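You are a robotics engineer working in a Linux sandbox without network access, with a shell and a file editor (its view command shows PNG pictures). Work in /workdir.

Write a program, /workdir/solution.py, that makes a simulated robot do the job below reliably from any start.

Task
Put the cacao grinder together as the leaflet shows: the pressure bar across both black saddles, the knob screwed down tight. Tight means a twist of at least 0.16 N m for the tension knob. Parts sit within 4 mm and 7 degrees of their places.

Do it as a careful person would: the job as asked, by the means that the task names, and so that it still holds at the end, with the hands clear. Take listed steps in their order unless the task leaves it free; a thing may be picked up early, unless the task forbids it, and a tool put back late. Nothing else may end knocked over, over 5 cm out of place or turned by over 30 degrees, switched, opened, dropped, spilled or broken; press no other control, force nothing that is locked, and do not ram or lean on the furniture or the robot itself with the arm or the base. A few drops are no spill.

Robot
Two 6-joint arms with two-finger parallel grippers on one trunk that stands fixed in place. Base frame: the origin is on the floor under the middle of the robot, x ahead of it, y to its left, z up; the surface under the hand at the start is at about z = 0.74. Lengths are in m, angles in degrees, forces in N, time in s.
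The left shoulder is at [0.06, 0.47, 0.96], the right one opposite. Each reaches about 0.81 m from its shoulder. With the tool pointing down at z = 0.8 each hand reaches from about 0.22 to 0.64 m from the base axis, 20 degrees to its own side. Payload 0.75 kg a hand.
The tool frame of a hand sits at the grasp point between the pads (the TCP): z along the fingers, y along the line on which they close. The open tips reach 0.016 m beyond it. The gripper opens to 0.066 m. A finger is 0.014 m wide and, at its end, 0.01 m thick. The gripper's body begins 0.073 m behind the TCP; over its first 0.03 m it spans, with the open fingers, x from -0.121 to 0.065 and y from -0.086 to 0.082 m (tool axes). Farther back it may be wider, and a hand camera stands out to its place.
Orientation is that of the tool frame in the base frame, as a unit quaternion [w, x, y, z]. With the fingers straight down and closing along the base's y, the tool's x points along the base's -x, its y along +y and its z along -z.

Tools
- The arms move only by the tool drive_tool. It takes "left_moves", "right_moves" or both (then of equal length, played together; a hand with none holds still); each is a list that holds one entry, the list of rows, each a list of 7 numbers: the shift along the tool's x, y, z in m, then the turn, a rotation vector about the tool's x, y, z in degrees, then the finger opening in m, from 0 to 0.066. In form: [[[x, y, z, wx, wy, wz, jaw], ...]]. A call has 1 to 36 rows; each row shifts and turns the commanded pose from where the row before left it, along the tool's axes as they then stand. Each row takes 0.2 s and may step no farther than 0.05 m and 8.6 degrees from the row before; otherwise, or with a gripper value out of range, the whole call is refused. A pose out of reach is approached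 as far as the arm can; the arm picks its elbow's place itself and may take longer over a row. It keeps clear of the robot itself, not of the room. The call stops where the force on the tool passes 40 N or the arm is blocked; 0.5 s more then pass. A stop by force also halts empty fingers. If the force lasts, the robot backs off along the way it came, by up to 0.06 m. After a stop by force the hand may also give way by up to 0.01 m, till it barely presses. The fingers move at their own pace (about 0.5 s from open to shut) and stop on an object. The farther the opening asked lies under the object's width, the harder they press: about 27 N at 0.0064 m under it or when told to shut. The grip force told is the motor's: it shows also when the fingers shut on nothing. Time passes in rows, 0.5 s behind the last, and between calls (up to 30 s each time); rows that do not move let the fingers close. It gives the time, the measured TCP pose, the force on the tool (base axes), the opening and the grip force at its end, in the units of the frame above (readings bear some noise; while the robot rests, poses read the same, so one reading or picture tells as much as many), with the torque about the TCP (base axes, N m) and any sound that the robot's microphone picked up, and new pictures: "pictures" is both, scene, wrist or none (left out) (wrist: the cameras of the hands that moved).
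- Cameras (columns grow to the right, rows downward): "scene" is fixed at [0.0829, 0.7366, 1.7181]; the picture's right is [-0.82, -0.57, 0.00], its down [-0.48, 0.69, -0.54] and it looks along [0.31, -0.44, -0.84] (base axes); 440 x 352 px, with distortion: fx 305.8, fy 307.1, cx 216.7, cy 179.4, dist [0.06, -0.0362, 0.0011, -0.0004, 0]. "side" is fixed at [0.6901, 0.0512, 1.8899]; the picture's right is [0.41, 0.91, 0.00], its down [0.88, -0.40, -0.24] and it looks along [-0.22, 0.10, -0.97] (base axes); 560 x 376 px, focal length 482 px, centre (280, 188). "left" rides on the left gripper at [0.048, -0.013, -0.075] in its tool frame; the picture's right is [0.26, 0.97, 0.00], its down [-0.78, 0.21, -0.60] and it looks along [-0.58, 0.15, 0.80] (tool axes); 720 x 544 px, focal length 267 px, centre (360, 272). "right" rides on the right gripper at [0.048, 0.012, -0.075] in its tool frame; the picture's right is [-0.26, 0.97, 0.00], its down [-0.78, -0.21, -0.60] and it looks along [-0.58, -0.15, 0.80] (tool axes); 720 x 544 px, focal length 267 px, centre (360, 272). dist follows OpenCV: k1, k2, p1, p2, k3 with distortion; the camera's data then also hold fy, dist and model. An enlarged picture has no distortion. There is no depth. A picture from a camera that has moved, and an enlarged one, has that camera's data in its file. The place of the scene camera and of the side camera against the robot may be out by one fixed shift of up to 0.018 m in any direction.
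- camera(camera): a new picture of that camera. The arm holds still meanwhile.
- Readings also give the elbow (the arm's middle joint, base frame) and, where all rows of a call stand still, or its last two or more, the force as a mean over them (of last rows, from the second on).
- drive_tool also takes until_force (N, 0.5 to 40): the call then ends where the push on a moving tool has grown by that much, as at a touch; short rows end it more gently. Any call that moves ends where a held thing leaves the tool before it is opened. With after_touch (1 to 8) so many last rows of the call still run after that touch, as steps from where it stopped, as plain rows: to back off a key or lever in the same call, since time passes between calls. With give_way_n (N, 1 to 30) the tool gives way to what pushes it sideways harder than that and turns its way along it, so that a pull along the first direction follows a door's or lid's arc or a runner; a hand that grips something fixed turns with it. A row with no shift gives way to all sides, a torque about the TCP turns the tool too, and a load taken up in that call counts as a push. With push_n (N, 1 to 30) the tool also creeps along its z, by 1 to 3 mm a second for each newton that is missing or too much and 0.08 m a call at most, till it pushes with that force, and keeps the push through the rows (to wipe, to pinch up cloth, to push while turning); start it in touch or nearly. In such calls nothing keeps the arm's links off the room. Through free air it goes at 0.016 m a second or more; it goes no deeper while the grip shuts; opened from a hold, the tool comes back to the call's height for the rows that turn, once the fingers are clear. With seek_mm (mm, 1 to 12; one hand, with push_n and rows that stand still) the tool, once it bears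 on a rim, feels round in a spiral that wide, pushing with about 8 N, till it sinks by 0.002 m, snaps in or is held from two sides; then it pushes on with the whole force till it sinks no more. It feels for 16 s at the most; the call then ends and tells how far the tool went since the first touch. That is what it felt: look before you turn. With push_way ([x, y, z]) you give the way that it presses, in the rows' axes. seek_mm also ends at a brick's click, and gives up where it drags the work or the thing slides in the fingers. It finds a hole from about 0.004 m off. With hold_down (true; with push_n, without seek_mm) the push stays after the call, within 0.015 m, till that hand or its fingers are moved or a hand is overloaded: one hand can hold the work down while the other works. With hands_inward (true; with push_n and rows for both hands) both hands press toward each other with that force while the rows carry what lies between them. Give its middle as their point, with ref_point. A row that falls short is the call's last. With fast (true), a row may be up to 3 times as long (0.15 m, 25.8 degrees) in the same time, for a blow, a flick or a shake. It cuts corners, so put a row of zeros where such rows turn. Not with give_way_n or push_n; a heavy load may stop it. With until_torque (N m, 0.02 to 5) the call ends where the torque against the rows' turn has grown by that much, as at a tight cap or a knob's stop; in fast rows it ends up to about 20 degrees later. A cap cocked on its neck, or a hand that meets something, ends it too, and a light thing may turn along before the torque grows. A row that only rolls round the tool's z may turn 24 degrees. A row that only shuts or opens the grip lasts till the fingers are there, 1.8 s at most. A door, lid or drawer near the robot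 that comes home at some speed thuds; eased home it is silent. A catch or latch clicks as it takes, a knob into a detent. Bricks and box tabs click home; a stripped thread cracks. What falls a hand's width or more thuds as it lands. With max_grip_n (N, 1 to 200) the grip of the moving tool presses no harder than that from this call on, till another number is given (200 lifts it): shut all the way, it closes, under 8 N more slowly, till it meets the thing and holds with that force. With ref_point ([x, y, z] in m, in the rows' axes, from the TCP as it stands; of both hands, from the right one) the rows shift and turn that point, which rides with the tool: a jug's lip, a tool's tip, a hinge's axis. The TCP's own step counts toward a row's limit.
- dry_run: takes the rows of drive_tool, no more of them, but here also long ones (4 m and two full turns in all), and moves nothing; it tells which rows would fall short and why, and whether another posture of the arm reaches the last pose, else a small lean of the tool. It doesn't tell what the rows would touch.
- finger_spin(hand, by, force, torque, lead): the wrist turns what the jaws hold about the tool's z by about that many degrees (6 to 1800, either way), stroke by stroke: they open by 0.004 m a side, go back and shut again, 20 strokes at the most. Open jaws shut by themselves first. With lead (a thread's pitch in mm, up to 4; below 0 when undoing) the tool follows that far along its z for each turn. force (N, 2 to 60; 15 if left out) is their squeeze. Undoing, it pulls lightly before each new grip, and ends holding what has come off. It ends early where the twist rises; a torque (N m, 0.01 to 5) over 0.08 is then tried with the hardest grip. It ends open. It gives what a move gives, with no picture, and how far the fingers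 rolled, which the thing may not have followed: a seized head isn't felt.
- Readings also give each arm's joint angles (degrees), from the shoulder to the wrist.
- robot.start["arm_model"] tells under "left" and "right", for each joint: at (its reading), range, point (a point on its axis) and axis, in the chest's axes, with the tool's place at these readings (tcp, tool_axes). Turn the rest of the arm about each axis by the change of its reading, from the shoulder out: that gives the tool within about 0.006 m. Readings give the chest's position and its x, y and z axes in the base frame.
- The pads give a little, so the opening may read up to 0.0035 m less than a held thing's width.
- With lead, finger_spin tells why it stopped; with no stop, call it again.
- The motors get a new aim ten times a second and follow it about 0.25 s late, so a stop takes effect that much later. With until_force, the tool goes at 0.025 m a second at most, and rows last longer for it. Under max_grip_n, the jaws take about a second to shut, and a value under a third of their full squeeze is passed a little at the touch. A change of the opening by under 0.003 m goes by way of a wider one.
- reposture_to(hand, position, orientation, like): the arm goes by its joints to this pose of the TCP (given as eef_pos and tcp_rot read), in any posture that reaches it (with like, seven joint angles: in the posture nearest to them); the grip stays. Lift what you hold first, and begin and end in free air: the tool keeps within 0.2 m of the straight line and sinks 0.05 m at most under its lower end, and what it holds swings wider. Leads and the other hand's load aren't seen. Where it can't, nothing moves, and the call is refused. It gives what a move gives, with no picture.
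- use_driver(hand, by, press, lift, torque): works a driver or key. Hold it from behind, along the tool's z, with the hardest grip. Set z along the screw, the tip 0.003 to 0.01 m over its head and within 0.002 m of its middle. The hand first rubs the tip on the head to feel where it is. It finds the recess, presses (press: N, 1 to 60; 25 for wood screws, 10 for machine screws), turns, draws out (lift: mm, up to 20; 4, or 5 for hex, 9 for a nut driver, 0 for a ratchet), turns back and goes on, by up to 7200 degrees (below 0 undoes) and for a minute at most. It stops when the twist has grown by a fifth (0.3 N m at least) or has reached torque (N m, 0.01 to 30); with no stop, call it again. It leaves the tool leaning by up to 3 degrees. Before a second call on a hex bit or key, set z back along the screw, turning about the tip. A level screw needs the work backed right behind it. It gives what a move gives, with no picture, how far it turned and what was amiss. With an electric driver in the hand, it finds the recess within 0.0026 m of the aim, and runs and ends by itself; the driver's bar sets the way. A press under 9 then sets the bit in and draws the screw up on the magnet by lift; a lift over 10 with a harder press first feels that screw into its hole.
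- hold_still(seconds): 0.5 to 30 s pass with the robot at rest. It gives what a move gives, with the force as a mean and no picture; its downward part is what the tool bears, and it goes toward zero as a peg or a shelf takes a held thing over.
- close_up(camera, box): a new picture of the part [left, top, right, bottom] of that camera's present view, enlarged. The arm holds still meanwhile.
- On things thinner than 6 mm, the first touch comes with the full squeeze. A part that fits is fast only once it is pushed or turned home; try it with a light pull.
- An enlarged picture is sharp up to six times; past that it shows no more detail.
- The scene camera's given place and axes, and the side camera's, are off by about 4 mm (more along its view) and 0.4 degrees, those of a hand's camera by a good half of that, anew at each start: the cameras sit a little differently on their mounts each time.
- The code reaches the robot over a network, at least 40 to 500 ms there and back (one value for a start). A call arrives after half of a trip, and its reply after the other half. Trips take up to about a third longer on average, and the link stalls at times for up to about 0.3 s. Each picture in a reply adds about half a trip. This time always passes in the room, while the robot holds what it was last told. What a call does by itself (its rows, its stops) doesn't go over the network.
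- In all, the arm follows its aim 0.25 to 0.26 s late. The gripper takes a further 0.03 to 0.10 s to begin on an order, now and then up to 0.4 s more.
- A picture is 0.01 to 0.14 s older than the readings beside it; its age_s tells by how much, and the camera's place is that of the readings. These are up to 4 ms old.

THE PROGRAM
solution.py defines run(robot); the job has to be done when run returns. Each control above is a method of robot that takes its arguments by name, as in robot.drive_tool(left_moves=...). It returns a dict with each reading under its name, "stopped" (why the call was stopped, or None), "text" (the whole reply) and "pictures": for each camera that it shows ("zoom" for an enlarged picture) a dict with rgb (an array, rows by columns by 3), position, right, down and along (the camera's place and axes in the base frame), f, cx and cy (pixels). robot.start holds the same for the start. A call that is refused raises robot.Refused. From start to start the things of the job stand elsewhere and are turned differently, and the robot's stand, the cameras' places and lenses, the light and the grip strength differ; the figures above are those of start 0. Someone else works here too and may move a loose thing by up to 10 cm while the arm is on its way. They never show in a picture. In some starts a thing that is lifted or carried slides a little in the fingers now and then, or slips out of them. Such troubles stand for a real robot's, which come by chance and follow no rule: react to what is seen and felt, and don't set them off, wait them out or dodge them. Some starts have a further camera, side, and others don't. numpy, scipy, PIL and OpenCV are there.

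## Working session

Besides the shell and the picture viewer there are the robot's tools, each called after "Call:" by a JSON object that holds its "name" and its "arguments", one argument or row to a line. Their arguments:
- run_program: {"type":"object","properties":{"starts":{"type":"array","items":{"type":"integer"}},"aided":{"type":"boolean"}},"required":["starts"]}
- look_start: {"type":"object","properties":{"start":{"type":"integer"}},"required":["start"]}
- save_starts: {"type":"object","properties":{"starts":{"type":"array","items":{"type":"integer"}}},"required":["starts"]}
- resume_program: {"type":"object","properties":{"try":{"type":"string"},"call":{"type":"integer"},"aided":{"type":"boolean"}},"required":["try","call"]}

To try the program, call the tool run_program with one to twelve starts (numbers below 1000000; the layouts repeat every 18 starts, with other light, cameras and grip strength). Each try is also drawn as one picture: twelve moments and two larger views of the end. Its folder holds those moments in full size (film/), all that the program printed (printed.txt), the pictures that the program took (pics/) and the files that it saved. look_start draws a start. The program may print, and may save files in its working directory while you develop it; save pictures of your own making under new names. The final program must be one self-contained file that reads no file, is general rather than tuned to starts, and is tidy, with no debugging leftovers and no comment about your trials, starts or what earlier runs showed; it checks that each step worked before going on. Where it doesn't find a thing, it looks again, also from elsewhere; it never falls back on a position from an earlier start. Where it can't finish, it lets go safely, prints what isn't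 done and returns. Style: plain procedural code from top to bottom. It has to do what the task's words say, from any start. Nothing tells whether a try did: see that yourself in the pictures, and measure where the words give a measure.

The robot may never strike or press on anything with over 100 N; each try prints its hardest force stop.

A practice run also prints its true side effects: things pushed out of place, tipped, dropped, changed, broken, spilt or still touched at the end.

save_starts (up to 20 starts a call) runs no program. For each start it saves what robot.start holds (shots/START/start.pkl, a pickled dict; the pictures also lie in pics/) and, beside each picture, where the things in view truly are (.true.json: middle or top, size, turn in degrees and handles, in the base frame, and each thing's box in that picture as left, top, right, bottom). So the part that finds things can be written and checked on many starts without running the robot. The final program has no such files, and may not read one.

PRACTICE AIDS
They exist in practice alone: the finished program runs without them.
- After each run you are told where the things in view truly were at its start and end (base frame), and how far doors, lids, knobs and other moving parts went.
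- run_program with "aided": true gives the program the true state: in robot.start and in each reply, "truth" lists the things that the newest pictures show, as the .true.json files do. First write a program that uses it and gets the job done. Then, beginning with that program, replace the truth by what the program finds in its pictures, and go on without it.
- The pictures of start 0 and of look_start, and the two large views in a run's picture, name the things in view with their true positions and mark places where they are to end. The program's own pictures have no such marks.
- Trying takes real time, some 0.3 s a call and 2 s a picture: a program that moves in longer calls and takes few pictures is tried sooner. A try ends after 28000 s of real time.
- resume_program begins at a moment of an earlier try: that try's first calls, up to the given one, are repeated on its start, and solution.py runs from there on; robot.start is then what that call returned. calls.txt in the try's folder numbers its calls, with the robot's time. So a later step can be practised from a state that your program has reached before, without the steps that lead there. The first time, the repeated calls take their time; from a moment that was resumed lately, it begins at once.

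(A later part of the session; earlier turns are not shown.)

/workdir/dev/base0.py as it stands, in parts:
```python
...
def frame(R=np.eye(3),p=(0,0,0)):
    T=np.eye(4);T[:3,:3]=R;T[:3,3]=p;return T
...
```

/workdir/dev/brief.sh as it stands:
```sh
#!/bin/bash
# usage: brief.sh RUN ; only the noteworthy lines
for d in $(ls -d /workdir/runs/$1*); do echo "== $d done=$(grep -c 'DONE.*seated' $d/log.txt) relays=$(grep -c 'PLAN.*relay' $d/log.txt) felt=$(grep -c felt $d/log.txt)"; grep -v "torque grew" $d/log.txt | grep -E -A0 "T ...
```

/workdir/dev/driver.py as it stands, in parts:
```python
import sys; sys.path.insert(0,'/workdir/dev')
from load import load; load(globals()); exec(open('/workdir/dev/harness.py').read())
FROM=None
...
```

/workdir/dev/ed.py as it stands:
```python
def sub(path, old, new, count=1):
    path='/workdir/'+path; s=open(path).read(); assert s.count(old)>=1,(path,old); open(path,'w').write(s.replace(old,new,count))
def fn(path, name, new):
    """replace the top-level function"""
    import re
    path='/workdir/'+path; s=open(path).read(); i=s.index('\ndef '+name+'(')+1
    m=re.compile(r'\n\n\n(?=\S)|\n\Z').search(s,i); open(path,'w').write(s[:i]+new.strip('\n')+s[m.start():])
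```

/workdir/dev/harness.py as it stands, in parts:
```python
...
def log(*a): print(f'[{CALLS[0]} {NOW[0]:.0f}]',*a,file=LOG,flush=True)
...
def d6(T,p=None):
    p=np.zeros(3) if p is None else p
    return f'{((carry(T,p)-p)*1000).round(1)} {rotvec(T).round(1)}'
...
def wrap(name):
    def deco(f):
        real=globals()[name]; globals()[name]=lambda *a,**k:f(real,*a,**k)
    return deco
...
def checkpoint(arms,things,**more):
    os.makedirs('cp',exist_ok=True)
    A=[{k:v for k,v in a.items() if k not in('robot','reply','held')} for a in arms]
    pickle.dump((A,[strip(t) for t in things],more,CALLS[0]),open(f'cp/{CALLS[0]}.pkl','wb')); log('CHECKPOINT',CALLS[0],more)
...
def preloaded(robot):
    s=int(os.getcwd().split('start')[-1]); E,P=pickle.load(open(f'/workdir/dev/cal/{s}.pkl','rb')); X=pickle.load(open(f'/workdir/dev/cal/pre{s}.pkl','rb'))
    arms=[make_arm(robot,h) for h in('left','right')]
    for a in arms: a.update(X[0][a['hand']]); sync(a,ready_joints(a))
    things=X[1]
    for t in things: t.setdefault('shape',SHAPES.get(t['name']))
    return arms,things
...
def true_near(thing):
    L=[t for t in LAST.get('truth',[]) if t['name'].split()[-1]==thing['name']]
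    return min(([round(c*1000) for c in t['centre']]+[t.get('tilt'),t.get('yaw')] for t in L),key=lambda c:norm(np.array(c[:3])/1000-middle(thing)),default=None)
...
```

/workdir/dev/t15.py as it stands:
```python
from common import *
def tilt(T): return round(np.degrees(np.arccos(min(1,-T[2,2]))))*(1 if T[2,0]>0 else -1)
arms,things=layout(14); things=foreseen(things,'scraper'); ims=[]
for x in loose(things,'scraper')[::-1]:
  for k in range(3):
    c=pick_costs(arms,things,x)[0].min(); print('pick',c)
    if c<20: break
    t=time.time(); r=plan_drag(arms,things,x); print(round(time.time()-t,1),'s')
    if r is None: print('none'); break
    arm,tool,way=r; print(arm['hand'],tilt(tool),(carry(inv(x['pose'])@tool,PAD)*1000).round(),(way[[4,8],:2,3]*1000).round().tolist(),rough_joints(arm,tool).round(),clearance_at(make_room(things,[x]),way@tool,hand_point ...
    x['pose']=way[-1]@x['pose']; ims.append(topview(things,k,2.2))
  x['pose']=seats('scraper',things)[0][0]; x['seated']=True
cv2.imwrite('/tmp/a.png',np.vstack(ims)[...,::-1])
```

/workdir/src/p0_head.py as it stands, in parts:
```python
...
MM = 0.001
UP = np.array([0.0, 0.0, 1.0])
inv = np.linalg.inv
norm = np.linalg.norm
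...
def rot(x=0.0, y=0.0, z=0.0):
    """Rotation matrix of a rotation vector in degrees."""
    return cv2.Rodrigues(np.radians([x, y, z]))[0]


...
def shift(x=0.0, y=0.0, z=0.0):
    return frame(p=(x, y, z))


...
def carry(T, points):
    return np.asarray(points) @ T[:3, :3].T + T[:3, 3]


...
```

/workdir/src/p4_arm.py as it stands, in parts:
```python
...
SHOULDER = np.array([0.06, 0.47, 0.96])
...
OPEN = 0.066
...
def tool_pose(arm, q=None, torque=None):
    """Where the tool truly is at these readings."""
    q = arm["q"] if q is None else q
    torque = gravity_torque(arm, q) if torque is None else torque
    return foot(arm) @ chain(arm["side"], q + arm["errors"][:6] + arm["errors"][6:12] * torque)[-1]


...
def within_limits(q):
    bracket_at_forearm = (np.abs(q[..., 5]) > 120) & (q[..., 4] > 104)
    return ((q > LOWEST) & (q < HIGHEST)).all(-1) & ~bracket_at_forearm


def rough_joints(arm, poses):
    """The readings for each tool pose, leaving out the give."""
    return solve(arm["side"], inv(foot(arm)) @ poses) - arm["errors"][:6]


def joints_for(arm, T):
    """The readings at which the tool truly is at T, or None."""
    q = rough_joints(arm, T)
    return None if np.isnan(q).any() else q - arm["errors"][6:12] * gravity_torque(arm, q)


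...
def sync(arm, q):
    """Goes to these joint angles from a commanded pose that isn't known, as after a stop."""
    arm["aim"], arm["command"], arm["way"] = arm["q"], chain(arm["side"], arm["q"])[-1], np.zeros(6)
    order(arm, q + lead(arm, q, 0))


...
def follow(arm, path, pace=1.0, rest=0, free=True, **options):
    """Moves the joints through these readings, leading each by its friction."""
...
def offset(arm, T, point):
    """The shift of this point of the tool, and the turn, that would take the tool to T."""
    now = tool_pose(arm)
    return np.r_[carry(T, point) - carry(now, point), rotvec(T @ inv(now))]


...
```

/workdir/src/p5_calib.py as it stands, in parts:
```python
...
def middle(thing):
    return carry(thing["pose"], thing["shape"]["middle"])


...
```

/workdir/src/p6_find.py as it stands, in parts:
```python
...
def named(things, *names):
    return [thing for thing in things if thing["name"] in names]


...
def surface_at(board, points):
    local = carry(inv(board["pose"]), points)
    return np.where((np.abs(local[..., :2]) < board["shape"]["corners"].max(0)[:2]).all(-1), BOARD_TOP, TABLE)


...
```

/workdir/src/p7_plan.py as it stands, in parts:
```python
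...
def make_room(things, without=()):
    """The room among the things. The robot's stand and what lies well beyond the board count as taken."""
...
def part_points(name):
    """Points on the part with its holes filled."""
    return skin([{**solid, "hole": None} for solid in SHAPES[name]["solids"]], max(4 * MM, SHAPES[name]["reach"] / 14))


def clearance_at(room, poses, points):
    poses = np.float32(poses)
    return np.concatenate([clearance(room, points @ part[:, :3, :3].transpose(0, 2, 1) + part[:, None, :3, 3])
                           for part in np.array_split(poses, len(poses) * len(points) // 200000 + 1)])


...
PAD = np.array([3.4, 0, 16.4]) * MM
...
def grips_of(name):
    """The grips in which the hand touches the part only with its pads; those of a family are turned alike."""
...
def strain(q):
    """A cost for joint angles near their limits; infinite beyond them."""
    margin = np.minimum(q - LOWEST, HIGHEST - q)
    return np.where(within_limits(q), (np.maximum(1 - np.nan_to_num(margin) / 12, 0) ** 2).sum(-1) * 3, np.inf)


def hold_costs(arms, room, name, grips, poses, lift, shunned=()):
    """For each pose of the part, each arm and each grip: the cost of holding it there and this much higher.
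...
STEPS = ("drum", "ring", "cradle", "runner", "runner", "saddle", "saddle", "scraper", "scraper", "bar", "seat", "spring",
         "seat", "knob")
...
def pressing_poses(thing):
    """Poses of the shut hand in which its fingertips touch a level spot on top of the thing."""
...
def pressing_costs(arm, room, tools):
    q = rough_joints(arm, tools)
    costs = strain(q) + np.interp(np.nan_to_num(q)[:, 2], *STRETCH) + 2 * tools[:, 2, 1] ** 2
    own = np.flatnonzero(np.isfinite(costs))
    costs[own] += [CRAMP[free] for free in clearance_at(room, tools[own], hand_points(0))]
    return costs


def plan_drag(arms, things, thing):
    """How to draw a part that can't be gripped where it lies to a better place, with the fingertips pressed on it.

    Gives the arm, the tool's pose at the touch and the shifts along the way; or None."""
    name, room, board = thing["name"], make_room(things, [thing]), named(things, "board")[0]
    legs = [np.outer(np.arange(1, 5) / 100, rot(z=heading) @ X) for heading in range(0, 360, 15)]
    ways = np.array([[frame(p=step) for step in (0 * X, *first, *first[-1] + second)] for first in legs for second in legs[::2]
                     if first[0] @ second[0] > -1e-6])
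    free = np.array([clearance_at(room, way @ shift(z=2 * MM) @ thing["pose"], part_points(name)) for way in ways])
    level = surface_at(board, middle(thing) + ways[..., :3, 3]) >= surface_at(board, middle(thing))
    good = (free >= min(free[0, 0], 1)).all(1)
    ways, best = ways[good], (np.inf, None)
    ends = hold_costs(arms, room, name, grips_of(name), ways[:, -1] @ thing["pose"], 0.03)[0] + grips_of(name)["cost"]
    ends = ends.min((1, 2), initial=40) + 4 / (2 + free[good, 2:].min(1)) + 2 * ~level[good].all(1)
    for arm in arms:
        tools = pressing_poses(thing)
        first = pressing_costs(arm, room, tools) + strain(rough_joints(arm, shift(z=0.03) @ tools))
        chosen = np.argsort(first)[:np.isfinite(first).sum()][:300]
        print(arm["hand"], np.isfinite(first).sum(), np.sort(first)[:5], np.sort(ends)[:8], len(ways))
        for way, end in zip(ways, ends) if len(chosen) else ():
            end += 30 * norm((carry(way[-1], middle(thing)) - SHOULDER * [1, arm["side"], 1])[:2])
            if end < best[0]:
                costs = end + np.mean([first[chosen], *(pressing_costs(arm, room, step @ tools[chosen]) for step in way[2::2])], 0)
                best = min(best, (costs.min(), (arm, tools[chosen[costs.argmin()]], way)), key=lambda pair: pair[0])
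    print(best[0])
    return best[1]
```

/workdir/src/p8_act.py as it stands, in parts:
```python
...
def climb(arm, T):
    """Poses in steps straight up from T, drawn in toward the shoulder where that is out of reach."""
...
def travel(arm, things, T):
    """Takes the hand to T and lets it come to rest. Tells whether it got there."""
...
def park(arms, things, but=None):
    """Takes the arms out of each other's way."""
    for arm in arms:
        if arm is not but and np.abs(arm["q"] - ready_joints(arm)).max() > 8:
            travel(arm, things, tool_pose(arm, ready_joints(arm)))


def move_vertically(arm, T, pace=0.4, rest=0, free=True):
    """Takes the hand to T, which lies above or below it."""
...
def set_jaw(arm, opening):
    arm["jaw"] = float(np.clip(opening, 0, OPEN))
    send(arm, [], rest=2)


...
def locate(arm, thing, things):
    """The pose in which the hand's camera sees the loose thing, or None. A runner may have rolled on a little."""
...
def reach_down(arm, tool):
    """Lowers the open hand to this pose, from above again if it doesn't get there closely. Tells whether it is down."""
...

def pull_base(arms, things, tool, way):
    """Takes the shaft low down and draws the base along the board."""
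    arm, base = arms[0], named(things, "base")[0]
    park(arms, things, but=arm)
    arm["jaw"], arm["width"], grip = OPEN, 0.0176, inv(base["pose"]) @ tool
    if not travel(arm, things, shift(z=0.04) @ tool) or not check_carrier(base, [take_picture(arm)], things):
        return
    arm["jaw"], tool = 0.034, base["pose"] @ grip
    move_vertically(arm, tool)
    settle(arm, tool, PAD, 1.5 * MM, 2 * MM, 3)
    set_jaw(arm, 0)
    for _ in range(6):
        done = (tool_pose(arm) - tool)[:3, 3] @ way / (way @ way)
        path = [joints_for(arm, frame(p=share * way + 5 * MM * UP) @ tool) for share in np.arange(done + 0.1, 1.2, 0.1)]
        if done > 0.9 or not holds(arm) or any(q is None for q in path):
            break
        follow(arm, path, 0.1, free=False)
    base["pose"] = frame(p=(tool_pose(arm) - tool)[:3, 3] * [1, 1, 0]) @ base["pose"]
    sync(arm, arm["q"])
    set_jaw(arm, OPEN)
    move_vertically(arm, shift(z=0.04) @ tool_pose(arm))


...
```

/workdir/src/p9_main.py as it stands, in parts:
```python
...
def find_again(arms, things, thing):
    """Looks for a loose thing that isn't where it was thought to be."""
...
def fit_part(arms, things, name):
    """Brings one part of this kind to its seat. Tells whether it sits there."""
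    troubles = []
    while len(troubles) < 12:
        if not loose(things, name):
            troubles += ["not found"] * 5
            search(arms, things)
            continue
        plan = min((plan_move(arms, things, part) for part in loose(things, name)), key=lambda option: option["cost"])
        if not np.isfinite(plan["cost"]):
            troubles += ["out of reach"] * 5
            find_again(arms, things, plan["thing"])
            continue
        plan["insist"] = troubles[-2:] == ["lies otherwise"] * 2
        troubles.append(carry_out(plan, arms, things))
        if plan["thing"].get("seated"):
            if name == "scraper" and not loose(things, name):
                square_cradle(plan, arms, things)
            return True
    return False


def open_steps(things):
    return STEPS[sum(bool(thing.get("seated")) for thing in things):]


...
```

```bash
cd /workdir && cat > /tmp/e.py <<'EOF'
import sys; sys.path.insert(0,'/workdir/dev')
from ed import *
fn('src/p7_plan.py','plan_drag','''def plan_drag(arms, things, thing):
    """How to draw a part that can't be gripped where it lies to a better place, with the fingertips pressed on it.

    Gives the arm, the tool's pose at the touch and the shifts along the way; or None."""
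    name, room, board = thing["name"], make_room(things, [thing]), named(things, "board")[0]
    legs = [np.outer(np.arange(1, 5) / 100, rot(z=heading) @ X) for heading in range(0, 360, 15)]
    ways = np.array([[frame(p=step) for step in (0 * X, *first, *first[-1] + second)] for first in legs
                     for second in legs[::2] + [0 * first] if first[0] @ second[0] > -1e-6])
    free = np.array([clearance_at(room, way @ shift(z=2 * MM) @ thing["pose"], part_points(name)) for way in ways])
    good = (free >= min(free[0, 0], 1)).all(1)
    ways, ends, best = ways[good], middle(thing) + ways[good, -1, :3, 3], (np.inf, None)
    grip_costs = hold_costs(arms, room, name, grips_of(name), ways[:, -1] @ thing["pose"], 0.03)[0] + grips_of(name)["cost"]
    way_costs = grip_costs.min((1, 2), initial=40) + 4 / (2 + free[good, 2:].min(1)) + 40 * norm(ends - middle(thing), axis=1)
    way_costs += 2 * (surface_at(board, ends) != surface_at(board, middle(thing)))
    tools = pressing_poses(thing)
    for arm in arms:
        touching = pressing_costs(arm, room, tools) + strain(rough_joints(arm, shift(z=0.03) @ tools))
        chosen = np.argsort(touching)[:np.isfinite(touching).sum()][:300]
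        for way, cost in zip(ways, way_costs + 30 * norm((ends - SHOULDER * [1, arm["side"], 1])[:, :2], axis=1)):
            if len(chosen) and cost < best[0]:
                along = [pressing_costs(arm, room, step @ tools[chosen]) for step in way[2::2]]
                costs = cost + np.mean([touching[chosen], *along], axis=0)
                best = min(best, (costs.min(), (arm, tools[chosen[costs.argmin()]], way)), key=lambda pair: pair[0])
    return best[1]
''')
sub('src/p7_plan.py','''+ 2 * tools[:, 2, 1] ** 2
    own = np.flatnonzero(np.isfinite(costs))''','''+ 2 * tools[:, 2, 1] ** 2 + 2 * (1 + tools[:, 2, 2])
    own = np.flatnonzero(np.isfinite(costs))''')
sub('src/p8_act.py','''def pull_base(arms, things, tool, way):''','''def drag(arms, things, thing):
    """Draws a part out of an awkward place with the fingertips. Tells whether it is seen in a new one."""
    arm, tool, way = plan_drag(arms, things, thing) or (None, None, None)
    if arm is None:
        return False
    touch, arm["jaw"], arm["width"] = inv(thing["pose"]) @ tool, OPEN, 0.0
    park(arms, things, but=arm)
    seen = locate(arm, thing, things) if travel(arm, things, climb(arm, tool)[:4][-1]) else None
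    if seen is None or not within_limits(rough_joints(arm, seen @ touch)):
        return False
    tool, before, arm["jaw"] = seen @ touch, middle(thing), 0.0
    if reach_down(arm, shift(z=2 * MM) @ tool):
        press = {"push_n": 4, "push_way": (tool[:3, :3].T @ -UP).tolist()}
        path = [joints_for(arm, step @ tool) for step in way]
        follow(arm, [q for q in path[:1] * 6 + path if q is not None], 0.12, 2, False, **press)
        sync(arm, arm["q"])
        thing["pose"] = frame(p=-offset(arm, tool, PAD)[:3] * [1, 1, 0]) @ thing["pose"]
    move_vertically(arm, climb(arm, tool_pose(arm))[:4][-1])
    set_jaw(arm, OPEN)
    thing["failed grips"] = []
    return locate(arm, thing, things) is not None and norm(middle(thing) - before) > 0.015


def pull_base(arms, things, tool, way):''')
sub('src/p9_main.py','''        if not np.isfinite(plan["cost"]):
            troubles += ["out of reach"] * 5
            find_again(arms, things, plan["thing"])
            continue
''','''        if not np.isfinite(plan["cost"]) or troubles[-3:] == ["missed"] * 3:
            troubles += ["out of reach"] * 2
            if name in ("drum", "cradle") or not drag(arms, things, plan["thing"]):
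                find_again(arms, things, plan["thing"])
            continue
''')
open('/workdir/dev/harness.py','a').write('''
@wrap('plan_drag')
def _(real,arms,things,x):
    r=real(arms,things,x); log('DRAG PLAN',x['name'],(middle(x)*1000).round(),r and (r[0]['hand'],tilt(r[1]),(carry(inv(x['pose'])@r[1],PAD)*1000).round(),(r[2][[4,8],:2,3]*1000).round().tolist())); return r
@wrap('drag')
def _(real,arms,things,x):
    checkpoint(arms,things,step=len(STEPS)-len(open_steps(things))); f=globals()['follow']
    def spy(arm,path,*a,**k):
        r=f(arm,path,*a,**k)
        if 'push_n' in k: log('  dragged',r,d6(tool_pose(arm)@inv(tool_pose(arm,path[-1])),carry(tool_pose(arm),PAD)),arm['reply'][arm['hand']+'_wrist_force'],arm['reply']['text'][:200].replace('\\n',' | '))
        return r
    globals()['follow']=spy
    try: r=real(arms,things,x)
    finally: globals()['follow']=f
    log('DRAGGED',r,(middle(x)*1000).round(),true_near(x)); return r
''')
sub('dev/brief.sh','TROUBLE|','TROUBLE|DRAG|SQUARE|')
EOF
python /tmp/e.py; cd dev; python t15.py; cd ..; python dev/build.py dev; cat dev/driver.py | head -40
```

```text
pick inf
9.8 s
right -25 [15.  9. 69.] [[-28.0, -28.0], [-63.0, -8.0]] [27. 53. 63.  5. 39. -4.] [20 20 20 20 20 20 20 20 20] [ 5  8 12 20 20 20 12 12  5]
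pick 0.38838915736593105
pick inf
2.9 s
right -40 [-4.  5.  7.] [[-28.0, 28.0], [-63.0, 48.0]] [ 42.  68.  39. -28.  41.  20.] [ 1  5  8  8 12 20 20 20 20] [ 1  1  2  1  2  5  8 12 12]
pick 7.419426159122723
2883 lines
import sys; sys.path.insert(0,'/workdir/dev')
from load import load; load(globals()); exec(open('/workdir/dev/harness.py').read())
FROM=None
real_run=run
def run(robot):
    robot=Proxy(robot)
    if FROM:
        arms,things,more=restore(robot,FROM)
        work(arms,things)
    else: real_run(robot)
    import resource; log('END cpu',round(time.process_time()),'rss',resource.getrusage(0).ru_maxrss//1024)
```

Call:
{"name": "run_program", "arguments": {
  "starts": [32,50,37,46,36],
  "aided": true
}}

```text
start 32: the program ran to its end; ended at 1250 s after 731 calls; force stops 0; side effects: none; picture: runs/040_start32/film.png
truly, at the start (base frame, m): grinder base middle [0.561, 0.264, 0.858], turned -91.0 degrees; grinder drum middle [0.602, 0.58, 0.79], turned 101.0 degrees; thrust ring middle [0.721, 0.3, 0.744], turned 124.0 degrees; runner cradle middle [0.594, 0.048, 0.783], turned -91.0 degrees; stone runner middle [0.412, 0.606, 0.784], turned -91.0 degrees; runner saddle middle [0.522, -0.072, 0.773], turned 99.0 degrees; drum scraper middle [0.647, -0.146, 0.759], turned -81.0 degrees; spring seat middle [0.438, 0.413, 0.758], turned 95.0 degrees; stone runner middle [0.371, 0.465, 0.78], turned -163.0 degrees; runner saddle middle [0.569, -0.181, 0.766], turned 94.0 degrees; drum scraper middle [0.653, -0.059, 0.759], turned 53.0 degrees; spring seat middle [0.374, 0.202, 0.758], turned -122.0 degrees; pressure bar middle [0.394, -0.037, 0.759], turned -66.0 degrees; pressure spring middle [0.567, 0.396, 0.764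], turned -69.0 degrees; tension knob middle [0.405, 0.131, 0.766], turned -91.0 degrees; scraper holder middle [0.601, -0.097, 0.774], turned -91.0 degrees
truly, at the end (base frame, m): grinder base middle [0.496, 0.271, 0.858], turned -89.0 degrees; grinder drum middle [0.497, 0.271, 0.864], turned 141.0 degrees; thrust ring middle [0.498, 0.271, 0.882], turned -154.0 degrees; runner cradle middle [0.497, 0.271, 0.874], turned -92.0 degrees; stone runner middle [0.499, 0.322, 0.866], turned 88.0 degrees; runner saddle middle [0.498, 0.323, 0.889], turned 88.0 degrees; drum scraper middle [0.437, 0.269, 0.845], turned -2.0 degrees; spring seat middle [0.438, 0.413, 0.758], turned 95.0 degrees; stone runner middle [0.496, 0.221, 0.866], turned -91.0 degrees; runner saddle middle [0.496, 0.22, 0.889], turned 88.0 degrees; drum scraper middle [0.548, 0.588, 0.759], turned -149.0 degrees; spring seat middle [0.374, 0.202, 0.758], turned -122.0 degrees; pressure bar middle [0.394, -0.037, 0.759], turned -66.0 degrees; pressure spring middle [0.567, 0.396, 0.764], turned -69.0 degrees; tension knob middle [0.405, 0.131, 0.766], turned -91.0 degrees; runner rest middle [0.411, 0.566, 0.759], turned -91.0 degrees
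Not done: these parts are not fitted: scraper, scraper, bar, seat, spring, seat, knob

start 50: the program ran to its end; ended at 1159 s after 740 calls; force stops 0; side effects: none; picture: runs/040_start50/film.png
truly, at the start (base frame, m): grinder base middle [0.561, 0.264, 0.858], turned -91.0 degrees; grinder drum middle [0.602, 0.58, 0.79], turned 101.0 degrees; thrust ring middle [0.721, 0.3, 0.744], turned 124.0 degrees; runner cradle middle [0.594, 0.048, 0.783], turned -91.0 degrees; stone runner middle [0.412, 0.606, 0.784], turned -91.0 degrees; runner saddle middle [0.522, -0.072, 0.773], turned 99.0 degrees; drum scraper middle [0.647, -0.146, 0.759], turned -81.0 degrees; spring seat middle [0.438, 0.413, 0.758], turned 95.0 degrees; stone runner middle [0.371, 0.465, 0.78], turned -163.0 degrees; runner saddle middle [0.569, -0.181, 0.766], turned 94.0 degrees; drum scraper middle [0.653, -0.059, 0.759], turned 53.0 degrees; spring seat middle [0.374, 0.202, 0.758], turned -122.0 degrees; pressure bar middle [0.394, -0.037, 0.759], turned -66.0 degrees; tension knob middle [0.405, 0.131, 0.766], turned -91.0 degrees; green cutting board middle [0.522, 0.264, 0.747], turned -91.0 degrees; scraper holder middle [0.601, -0.097, 0.774], turned -91.0 degrees
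truly, at the end (base frame, m): grinder base middle [0.498, 0.271, 0.858], turned -86.0 degrees; grinder drum middle [0.499, 0.271, 0.864], turned 153.0 degrees; thrust ring middle [0.499, 0.27, 0.882], turned -49.0 degrees; runner cradle middle [0.499, 0.271, 0.875], turned -84.0 degrees; stone runner middle [0.504, 0.22, 0.866], turned 95.0 degrees; runner saddle middle [0.493, 0.322, 0.889], turned 95.0 degrees; drum scraper middle [0.436, 0.264, 0.881], turned 6.0 degrees; spring seat middle [0.438, 0.413, 0.758], turned 95.0 degrees; stone runner middle [0.494, 0.322, 0.866], turned -85.0 degrees; runner saddle middle [0.504, 0.219, 0.889], turned -84.0 degrees; drum scraper middle [0.655, -0.055, 0.759], turned 51.0 degrees; spring seat middle [0.374, 0.202, 0.758], turned -122.0 degrees; pressure bar middle [0.394, -0.037, 0.759], turned -66.0 degrees; tension knob middle [0.405, 0.131, 0.766], turned -91.0 degrees; runner rest middle [0.411, 0.565, 0.759], turned -91.0 degrees
Not done: these parts are not fitted: scraper, bar, seat, spring, seat, knob

start 37: the program ran to its end; ended at 1912 s after 1013 calls; force stops 1, the hardest at 40 N; side effects: none; picture: runs/040_start37/film.png
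truly, at the start (base frame, m): grinder base middle [0.517, 0.167, 0.858], turned -91.0 degrees; grinder drum middle [0.541, 0.47, 0.79], turned -67.0 degrees; thrust ring middle [0.314, 0.154, 0.758], turned 177.0 degrees; runner cradle middle [0.547, -0.049, 0.783], turned -91.0 degrees; stone runner middle [0.341, 0.309, 0.78], turned 10.0 degrees; runner saddle middle [0.418, -0.021, 0.773], turned -91.0 degrees; drum scraper middle [0.526, -0.268, 0.754], turned 76.0 degrees; spring seat middle [0.652, 0.246, 0.758], turned -120.0 degrees; stone runner middle [0.313, 0.427, 0.78], turned 34.0 degrees; runner saddle middle [0.314, -0.117, 0.773], turned 79.0 degrees; drum scraper middle [0.668, -0.107, 0.779], turned -58.0 degrees; spring seat middle [0.674, 0.159, 0.744], turned -176.0 degrees; pressure bar middle [0.356, -0.1, 0.759], turned -91.0 degrees; pressure spring middle [0.311, 0.112, 0.764], turned 12.0 degrees; tension knob middle [0.312, 0.225, 0.766], turned 48.0 degrees; green cutting board middle [0.477, 0.168, 0.747], turned -91.0 degrees
truly, at the end (base frame, m): grinder base middle [0.418, 0.195, 0.858], turned -85.0 degrees; grinder drum middle [0.419, 0.196, 0.864], turned -26.0 degrees; thrust ring middle [0.419, 0.196, 0.882], turned 36.0 degrees; runner cradle middle [0.419, 0.195, 0.874], turned -86.0 degrees; stone runner middle [0.422, 0.144, 0.866], turned 94.0 degrees; runner saddle middle [0.414, 0.246, 0.889], turned -86.0 degrees; drum scraper middle [0.481, 0.2, 0.881], turned 4.0 degrees; spring seat middle [0.419, 0.196, 0.922], turned 112.0 degrees; stone runner middle [0.415, 0.246, 0.866], turned -85.0 degrees; runner saddle middle [0.422, 0.146, 0.889], turned 95.0 degrees; drum scraper middle [0.357, 0.191, 0.881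], turned 4.0 degrees; spring seat middle [0.419, 0.196, 0.95], turned 80.0 degrees; pressure bar middle [0.419, 0.196, 0.913], turned -86.0 degrees; pressure spring middle [0.42, 0.196, 0.936], turned 164.0 degrees; tension knob middle [0.419, 0.195, 0.967], turned -134.0 degrees; runner rest middle [0.369, 0.47, 0.759], turned -91.0 degrees
The grinder is put together and its knob is tight.

start 46: the program ran to its end; ended at 1917 s after 1159 calls; force stops 3, the hardest at 40 N; side effects: none; picture: runs/040_start46/film.png
truly, at the start (base frame, m): grinder base middle [0.512, 0.11, 0.858], turned -90.0 degrees; grinder drum middle [0.557, 0.406, 0.79], turned -139.0 degrees; thrust ring middle [0.425, -0.031, 0.758], turned 1.0 degrees; runner cradle middle [0.583, -0.109, 0.783], turned 5.0 degrees; stone runner middle [0.373, 0.273, 0.78], turned -85.0 degrees; runner saddle middle [0.314, -0.135, 0.773], turned -109.0 degrees; drum scraper middle [0.396, -0.277, 0.759], turned 134.0 degrees; spring seat middle [0.675, 0.14, 0.744], turned -19.0 degrees; stone runner middle [0.393, 0.614, 0.766], turned 73.0 degrees; runner saddle middle [0.46, -0.337, 0.748], turned 1.0 degrees; drum scraper middle [0.4, -0.089, 0.759], turned 58.0 degrees; spring seat middle [0.306, 0.132, 0.758], turned 146.0 degrees; pressure bar middle [0.358, -0.16, 0.759], turned -90.0 degrees; pressure spring middle [0.305, 0.476, 0.764], turned 115.0 degrees; tension knob middle [0.485, -0.236, 0.766], turned -94.0 degrees; green cutting board middle [0.473, 0.11, 0.747], turned -90.0 degrees
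truly, at the end (base frame, m): grinder base middle [0.424, 0.146, 0.858], turned -92.0 degrees; grinder drum middle [0.424, 0.147, 0.864], turned -115.0 degrees; thrust ring middle [0.424, 0.147, 0.882], turned -80.0 degrees; runner cradle middle [0.424, 0.146, 0.874], turned 90.0 degrees; stone runner middle [0.423, 0.096, 0.866], turned 90.0 degrees; runner saddle middle [0.424, 0.198, 0.889], turned -90.0 degrees; drum scraper middle [0.486, 0.146, 0.881], turned -1.0 degrees; spring seat middle [0.424, 0.146, 0.922], turned 138.0 degrees; stone runner middle [0.424, 0.199, 0.866], turned -90.0 degrees; runner saddle middle [0.423, 0.094, 0.889], turned -90.0 degrees; drum scraper middle [0.362, 0.146, 0.881], turned 180.0 degrees; spring seat middle [0.424, 0.147, 0.95], turned 51.0 degrees; pressure bar middle [0.424, 0.146, 0.913], turned -92.0 degrees; pressure spring middle [0.422, 0.147, 0.936], turned 85.0 degrees; tension knob middle [0.424, 0.146, 0.967], turned 146.0 degrees; runner rest middle [0.358, 0.41, 0.759], turned -90.0 degrees
The grinder is put together and its knob is tight.

start 36: the program ran to its end; ended at 1329 s after 854 calls; force stops 0; side effects: none; picture: runs/040_start36/film.png
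truly, at the start (base frame, m): grinder base middle [0.525, 0.322, 0.858], turned 86.0 degrees; grinder drum middle [0.568, 0.579, 0.79], turned -157.0 degrees; thrust ring middle [0.293, 0.5, 0.758], turned -142.0 degrees; runner cradle middle [0.544, 0.112, 0.783], turned -90.0 degrees; stone runner middle [0.398, 0.536, 0.78], turned 98.0 degrees; runner saddle middle [0.405, -0.085, 0.766], turned 89.0 degrees; drum scraper middle [0.639, -0.08, 0.758], turned -67.0 degrees; spring seat middle [0.296, 0.56, 0.758], turned 144.0 degrees; stone runner middle [0.385, 0.742, 0.78], turned -11.0 degrees; runner saddle middle [0.511, -0.14, 0.759], turned 49.0 degrees; drum scraper middle [0.472, -0.033, 0.759], turned -125.0 degrees; spring seat middle [0.362, -0.011, 0.758], turned 106.0 degrees; pressure bar middle [0.333, 0.17, 0.759], turned -117.0 degrees; pressure spring middle [0.303, 0.394, 0.764], turned -92.0 degrees; tension knob middle [0.294, 0.349, 0.766], turned -111.0 degrees; scraper holder middle [0.554, -0.033, 0.774], turned -90.0 degrees
truly, at the end (base frame, m): grinder base middle [0.525, 0.322, 0.858], turned 86.0 degrees; grinder drum middle [0.525, 0.322, 0.864], turned 110.0 degrees; thrust ring middle [0.524, 0.322, 0.882], turned 107.0 degrees; runner cradle middle [0.525, 0.322, 0.874], turned -93.0 degrees; stone runner middle [0.522, 0.272, 0.866], turned -93.0 degrees; runner saddle middle [0.527, 0.372, 0.889], turned 87.0 degrees; drum scraper middle [0.462, 0.325, 0.881], turned -2.0 degrees; spring seat middle [0.524, 0.322, 0.922], turned 149.0 degrees; stone runner middle [0.527, 0.372, 0.866], turned -93.0 degrees; runner saddle middle [0.522, 0.272, 0.889], turned -93.0 degrees; drum scraper middle [0.588, 0.319, 0.881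], turned -3.0 degrees; spring seat middle [0.525, 0.322, 0.95], turned 86.0 degrees; pressure bar middle [0.524, 0.322, 0.913], turned 88.0 degrees; pressure spring middle [0.523, 0.323, 0.936], turned 129.0 degrees; tension knob middle [0.525, 0.322, 0.967], turned -131.0 degrees; runner rest middle [0.355, 0.627, 0.759], turned -90.0 degrees
The grinder is put together and its knob is tight.
```

```bash
cd /workdir; bash dev/brief.sh 040 190
```

```text
== /workdir/runs/040_start32 done=7 relays=4 felt=2
[91 133] INSPECT [376. 463. 754.] ['runner'] -> [('runner', array([378., 462., 780.]), np.float64(0.45))]
[91 133] PULL [-65.   0.   0.] -52
[111 197] BIG AGAIN base True [ 0.4  2.2 -1.7] [-0.   0.1  1.1]
[133 245] DONE ring   [374, 83, 758, 0, 175.0]
[309 526] LAY DOWN
[319 545] TROUBLE runner askew in the hand  [539, 506, 780, 22, 180.0]
[416 698] DONE saddle   [361, 83, 773, 0, 91.0]
[450 745] DRAG PLAN scraper [653. -65. 759.] ('right', -40, array([-4.,  5.,  8.]), [[-28.0, 28.0], [-63.0, 48.0]])
[475 787] DRAGGED True [649. -50. 759.] [649, -43, 759, 85, 52.0]
[475 787] DRAG PLAN scraper [649. -50. 759.] ('right', -40, array([-10.,   5.,  11.]), [[-28.0, 28.0], [-63.0, 48.0]])
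[490 817] DRAGGED False [625. -15. 759.] [652, -37, 759, 85, 52.0]
[501 835] DRAG PLAN scraper [ 647. -152.  759.] ('right', -25, array([15.,  9., 69.]), [[-28.0, -28.0], [-63.0, -8.0]])
[521 884] DRAGGED False [ 610. -169.  759.] [641, -167, 760, 87, 178.0]
[550 933] DONE scraper   [496, 4, 774, 87, -179.0]
[579 1000]  NOT HOME 8.5
[591 1030] STOPPED drive_tool stopped in row 2 (left hand): it sank and bears again, or is held from two sides; the commanded pose is now the measured one
[604 1046] DONE scraper   [435, 274, 881, 0, -2.0]
[661 1125] FOUND [] missing ['scraper']
[661 1125] DONE scraper   [437, 269, 845, 85, -2.0]
[661 1125] DRAG PLAN scraper [652. -43. 759.] ('right', 40, array([-1.,  5.,  2.]), [[-35.0, 20.0], [-69.0, 40.0]])
[698 1189] DRAGGED True [591.   1. 759.] [591, 7, 759, 85, 53.0]
[729 1244] DONE scraper   [548, 588, 759, 85, -149.0]
[729 1244] GAVE UP scraper
[731 1250] END cpu 267 rss 555
== /workdir/runs/040_start36 done=14 relays=2 felt=2
[235 326] LAY DOWN
[248 350] TROUBLE runner askew in the hand  [400, 69, 780, 8, -180.0]
[306 434] LAY DOWN
[318 453] TROUBLE runner askew in the hand  [400, 70, 780, 8, 180.0]
[411 605] DONE saddle   [324, 23, 773, 0, 60.0]
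[518 761] DONE scraper   [444, 10, 759, 85, -90.0]
[619 885] SQUARE -1.8 -> 0.5 61
[734 1066] STOPPED drive_tool stopped in row 2 (left hand): it sank and bears again, or is held from two sides; the commanded pose is now the measured one
[852 1323] SCREW None [  0.3   0.4 200.9] [  -0.1    1.  -163.4]
[854 1329] END cpu 196 rss 534
== /workdir/runs/040_start37 done=14 relays=7 felt=1
[90 142] INSPECT [ 529. -272.  740.] ['scraper'] -> [('scraper', array([ 530., -271.,  750.]), np.float64(0.54))]
[102 158] INSPECT [321. 426. 754.] ['runner'] -> [('runner', array([322., 426., 780.]), np.float64(0.6))]
[102 158] PULL [-65.   0.   0.] -52
[123 228] BIG AGAIN base True [ 2.9  1.1 -1.6] [0.2 0.1 6.8]
[145 293] DONE knob   [327, 18, 766, 0, 91.0]
[163 358] DONE ring   [561, 326, 758, 0, -149.0]
[163 358] PULL [-45.   0.   0.] 45
[187 426] BIG AGAIN base True [-0.7  1.6 -1.4] [ 0.1  0.  -1.1]
[211 470] DONE seat   [588, 237, 758, 0, 109.0]
[306 646] DONE cradle   [523, -19, 783, 0, -60.0]
[414 826] DONE runner   [547, 387, 780, 22, 1.0]
[504 971] STOPPED drive_tool stopped in row 2 (left hand): it sank and bears again, or is held from two sides; the commanded pose is now the measured one
[564 1076] STOPPED drive_tool stopped in row 1 (right hand): the force on the tool passed its limit at 40 N (the readings are from after the stop); the commanded pose is now the measured one
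[568 1081] DONE scraper   [464, -1, 759, 85, -180.0]
[604 1152] DRAG PLAN scraper [ 530. -271.  750.] ('right', 15, array([-7.,  3., 64.]), [[-20.0, -35.0], [-20.0, -35.0]])
[608 1194] DRAGGED False [ 530. -273.  754.] [526, -268, 754, 90, 76.0]
[624 1215] INSPECT [ 530. -272.  740.] ['scraper'] -> []
[632 1227] INSPECT [ 548. -275.  740.] ['scraper'] -> [('scraper', array([ 529., -272.,  753.]), np.float64(0.51))]
[654 1273] DONE scraper   [432, -42, 759, 85, -86.0]
[699 1345] SQUARE 1.1 -> 1.0 5
[1011 1905] SCREW None [ -0.5   0.1 201.2] [  0.5   0.4 148.1]
[1013 1912] END cpu 429 rss 595
== /workdir/runs/040_start46 done=14 relays=7 felt=4
[92 128] INSPECT [393. 619. 740.] ['runner'] -> [('runner', array([394., 619., 766.]), np.float64(0.41))]
[119 195] DONE runner   [432, 481, 780, 172, -30.0]
[119 195] PULL [-82.1  22.    0. ] -52
[142 265] BIG AGAIN base True [ 0.1  1.6 -1.5] [-0.1 -0.  -1.5]
[167 309] DONE seat   [328, -14, 758, 0, 3.0]
[188 349] DONE seat   [627, 255, 758, 0, 146.0]
[318 564] STOPPED drive_tool stopped in row 2 (right hand): the force on the tool passed its limit at 40 N (the readings are from after the stop); the commanded pose is now the measured one
[319 565]  NOT HOME 0.9
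[339 593] STOPPED drive_tool stopped in row 2 (right hand): the force on the tool passed its limit at 40 N (the readings are from after the stop); the commanded pose is now the measured one
[340 594]  NOT HOME 0.8
[357 616] STOPPED drive_tool stopped in row 2 (right hand): the force on the tool passed its limit at 40 N (the readings are from after the stop); the commanded pose is now the measured one
[358 617]  NOT HOME 0.4
[376 644] STOPPED drive_tool stopped in row 2 (right hand): it sank and bears again, or is held from two sides; the commanded pose is now the measured one
[516 857] DONE saddle   [552, -120, 773, 0, 150.0]
[611 1033] DONE scraper   [434, -44, 759, 85, -90.0]
[671 1118] SQUARE 0.0 -> -1.5 5
[671 1118] DRAG PLAN bar [ 363. -157.  758.] ('right', -15, array([ 38., -12.,  11.]), [[-40.0, 0.0], [-60.0, -35.0]])
[685 1176] DRAGGED False [ 311. -182.  759.] [311, -186, 759, 0, -82.0]
[696 1193] TROUBLE bar lies otherwise  [311, -186, 759, 0, -82.0]
[847 1432] DONE knob   [327, -14, 766, 0, -54.0]
[870 1478] LAY DOWN
[883 1504] TROUBLE knob askew in the hand  [331, -12, 766, 0, -53.0]
[1157 1911] SCREW None [ -0.7   0.4 201.2] [  -0.7   -0.4 -140.4]
[1159 1917] END cpu 364 rss 506
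== /workdir/runs/040_start50 done=8 relays=3 felt=4
[93 126] INSPECT [378. 461. 754.] ['runner'] -> [('runner', array([377., 461., 780.]), np.float64(0.48))]
[93 126] PULL [-65.   0.   0.] -53
[114 185] BIG AGAIN base True [ 3.2 -1.2 -0.1] [-0.  0.  4.]
[140 236] DONE ring   [375, 65, 758, 0, 37.0]
[172 308] STOPPED drive_tool stopped in row 2 (left hand): it sank and bears again, or is held from two sides; the commanded pose is now the measured one
[219 376] STOPPED drive_tool stopped in row 2 (left hand): it sank and bears again, or is held from two sides; the commanded pose is now the measured one
[253 426] STOPPED drive_tool stopped in row 2 (left hand): it sank and bears again, or is held from two sides; the commanded pose is now the measured one
[254 427]  NOT HOME 1.0
[268 449] STOPPED drive_tool stopped in row 2 (left hand): it sank and bears again, or is held from two sides; the commanded pose is now the measured one
[343 552] LAY DOWN
[353 574] TROUBLE runner askew in the hand  [608, 495, 780, 8, 0.0]
[488 756] DONE saddle   [360, 81, 773, 0, 90.0]
[529 816] DRAG PLAN scraper [654. -66. 759.] ('right', -45, array([6., 5., 8.]), [[-28.0, 28.0], [-63.0, 48.0]])
[550 853] DRAGGED False [656. -64. 759.] [655, -56, 759, 85, 51.0]
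[559 862] DRAG PLAN scraper [ 647. -153.  759.] ('right', -25, array([15.,  9., 69.]), [[-28.0, -28.0], [-63.0, -8.0]])
[573 900] DRAGGED False [ 616. -170.  759.] [643, -165, 760, 87, 178.0]
[601 943] DONE scraper   [496, 5, 774, 87, -178.0]
[638 1002] DRAG PLAN scraper [655. -64. 759.] ('right', -45, array([4., 5., 9.]), [[-28.0, 28.0], [-68.0, 28.0]])
[643 1015] DRAGGED False [656. -64. 759.] [655, -56, 759, 85, 51.0]
[652 1024] DRAG PLAN scraper [655. -64. 759.] ('right', -45, array([5., 5., 9.]), [[-28.0, 28.0], [-68.0, 28.0]])
[655 1035] DRAGGED False [655. -64. 759.] [655, -56, 759, 85, 51.0]
[665 1044] DRAG PLAN scraper [655. -64. 759.] ('right', -45, array([4., 5., 9.]), [[-28.0, 28.0], [-68.0, 28.0]])
[668 1055] DRAGGED False [656. -64. 759.] [655, -56, 759, 85, 51.0]
[676 1064] DRAG PLAN scraper [655. -64. 759.] ('right', -45, array([5., 5., 8.]), [[-28.0, 28.0], [-68.0, 28.0]])
[679 1074] DRAGGED False [656. -64. 759.] [655, -56, 759, 85, 51.0]
[688 1083] DRAG PLAN scraper [656. -64. 759.] ('right', -45, array([4., 5., 9.]), [[-28.0, 28.0], [-63.0, 48.0]])
[715 1123] DRAGGED False [656. -63. 759.] [655, -55, 759, 85, 51.0]
[725 1132] DRAG PLAN scraper [656. -63. 759.] ('right', -45, array([4., 5., 9.]), [[-28.0, 28.0], [-68.0, 28.0]])
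[728 1142] DRAGGED False [655. -63. 759.] [655, -55, 759, 85, 51.0]
[738 1151] GAVE UP scraper
[740 1159] END cpu 254 rss 536
```

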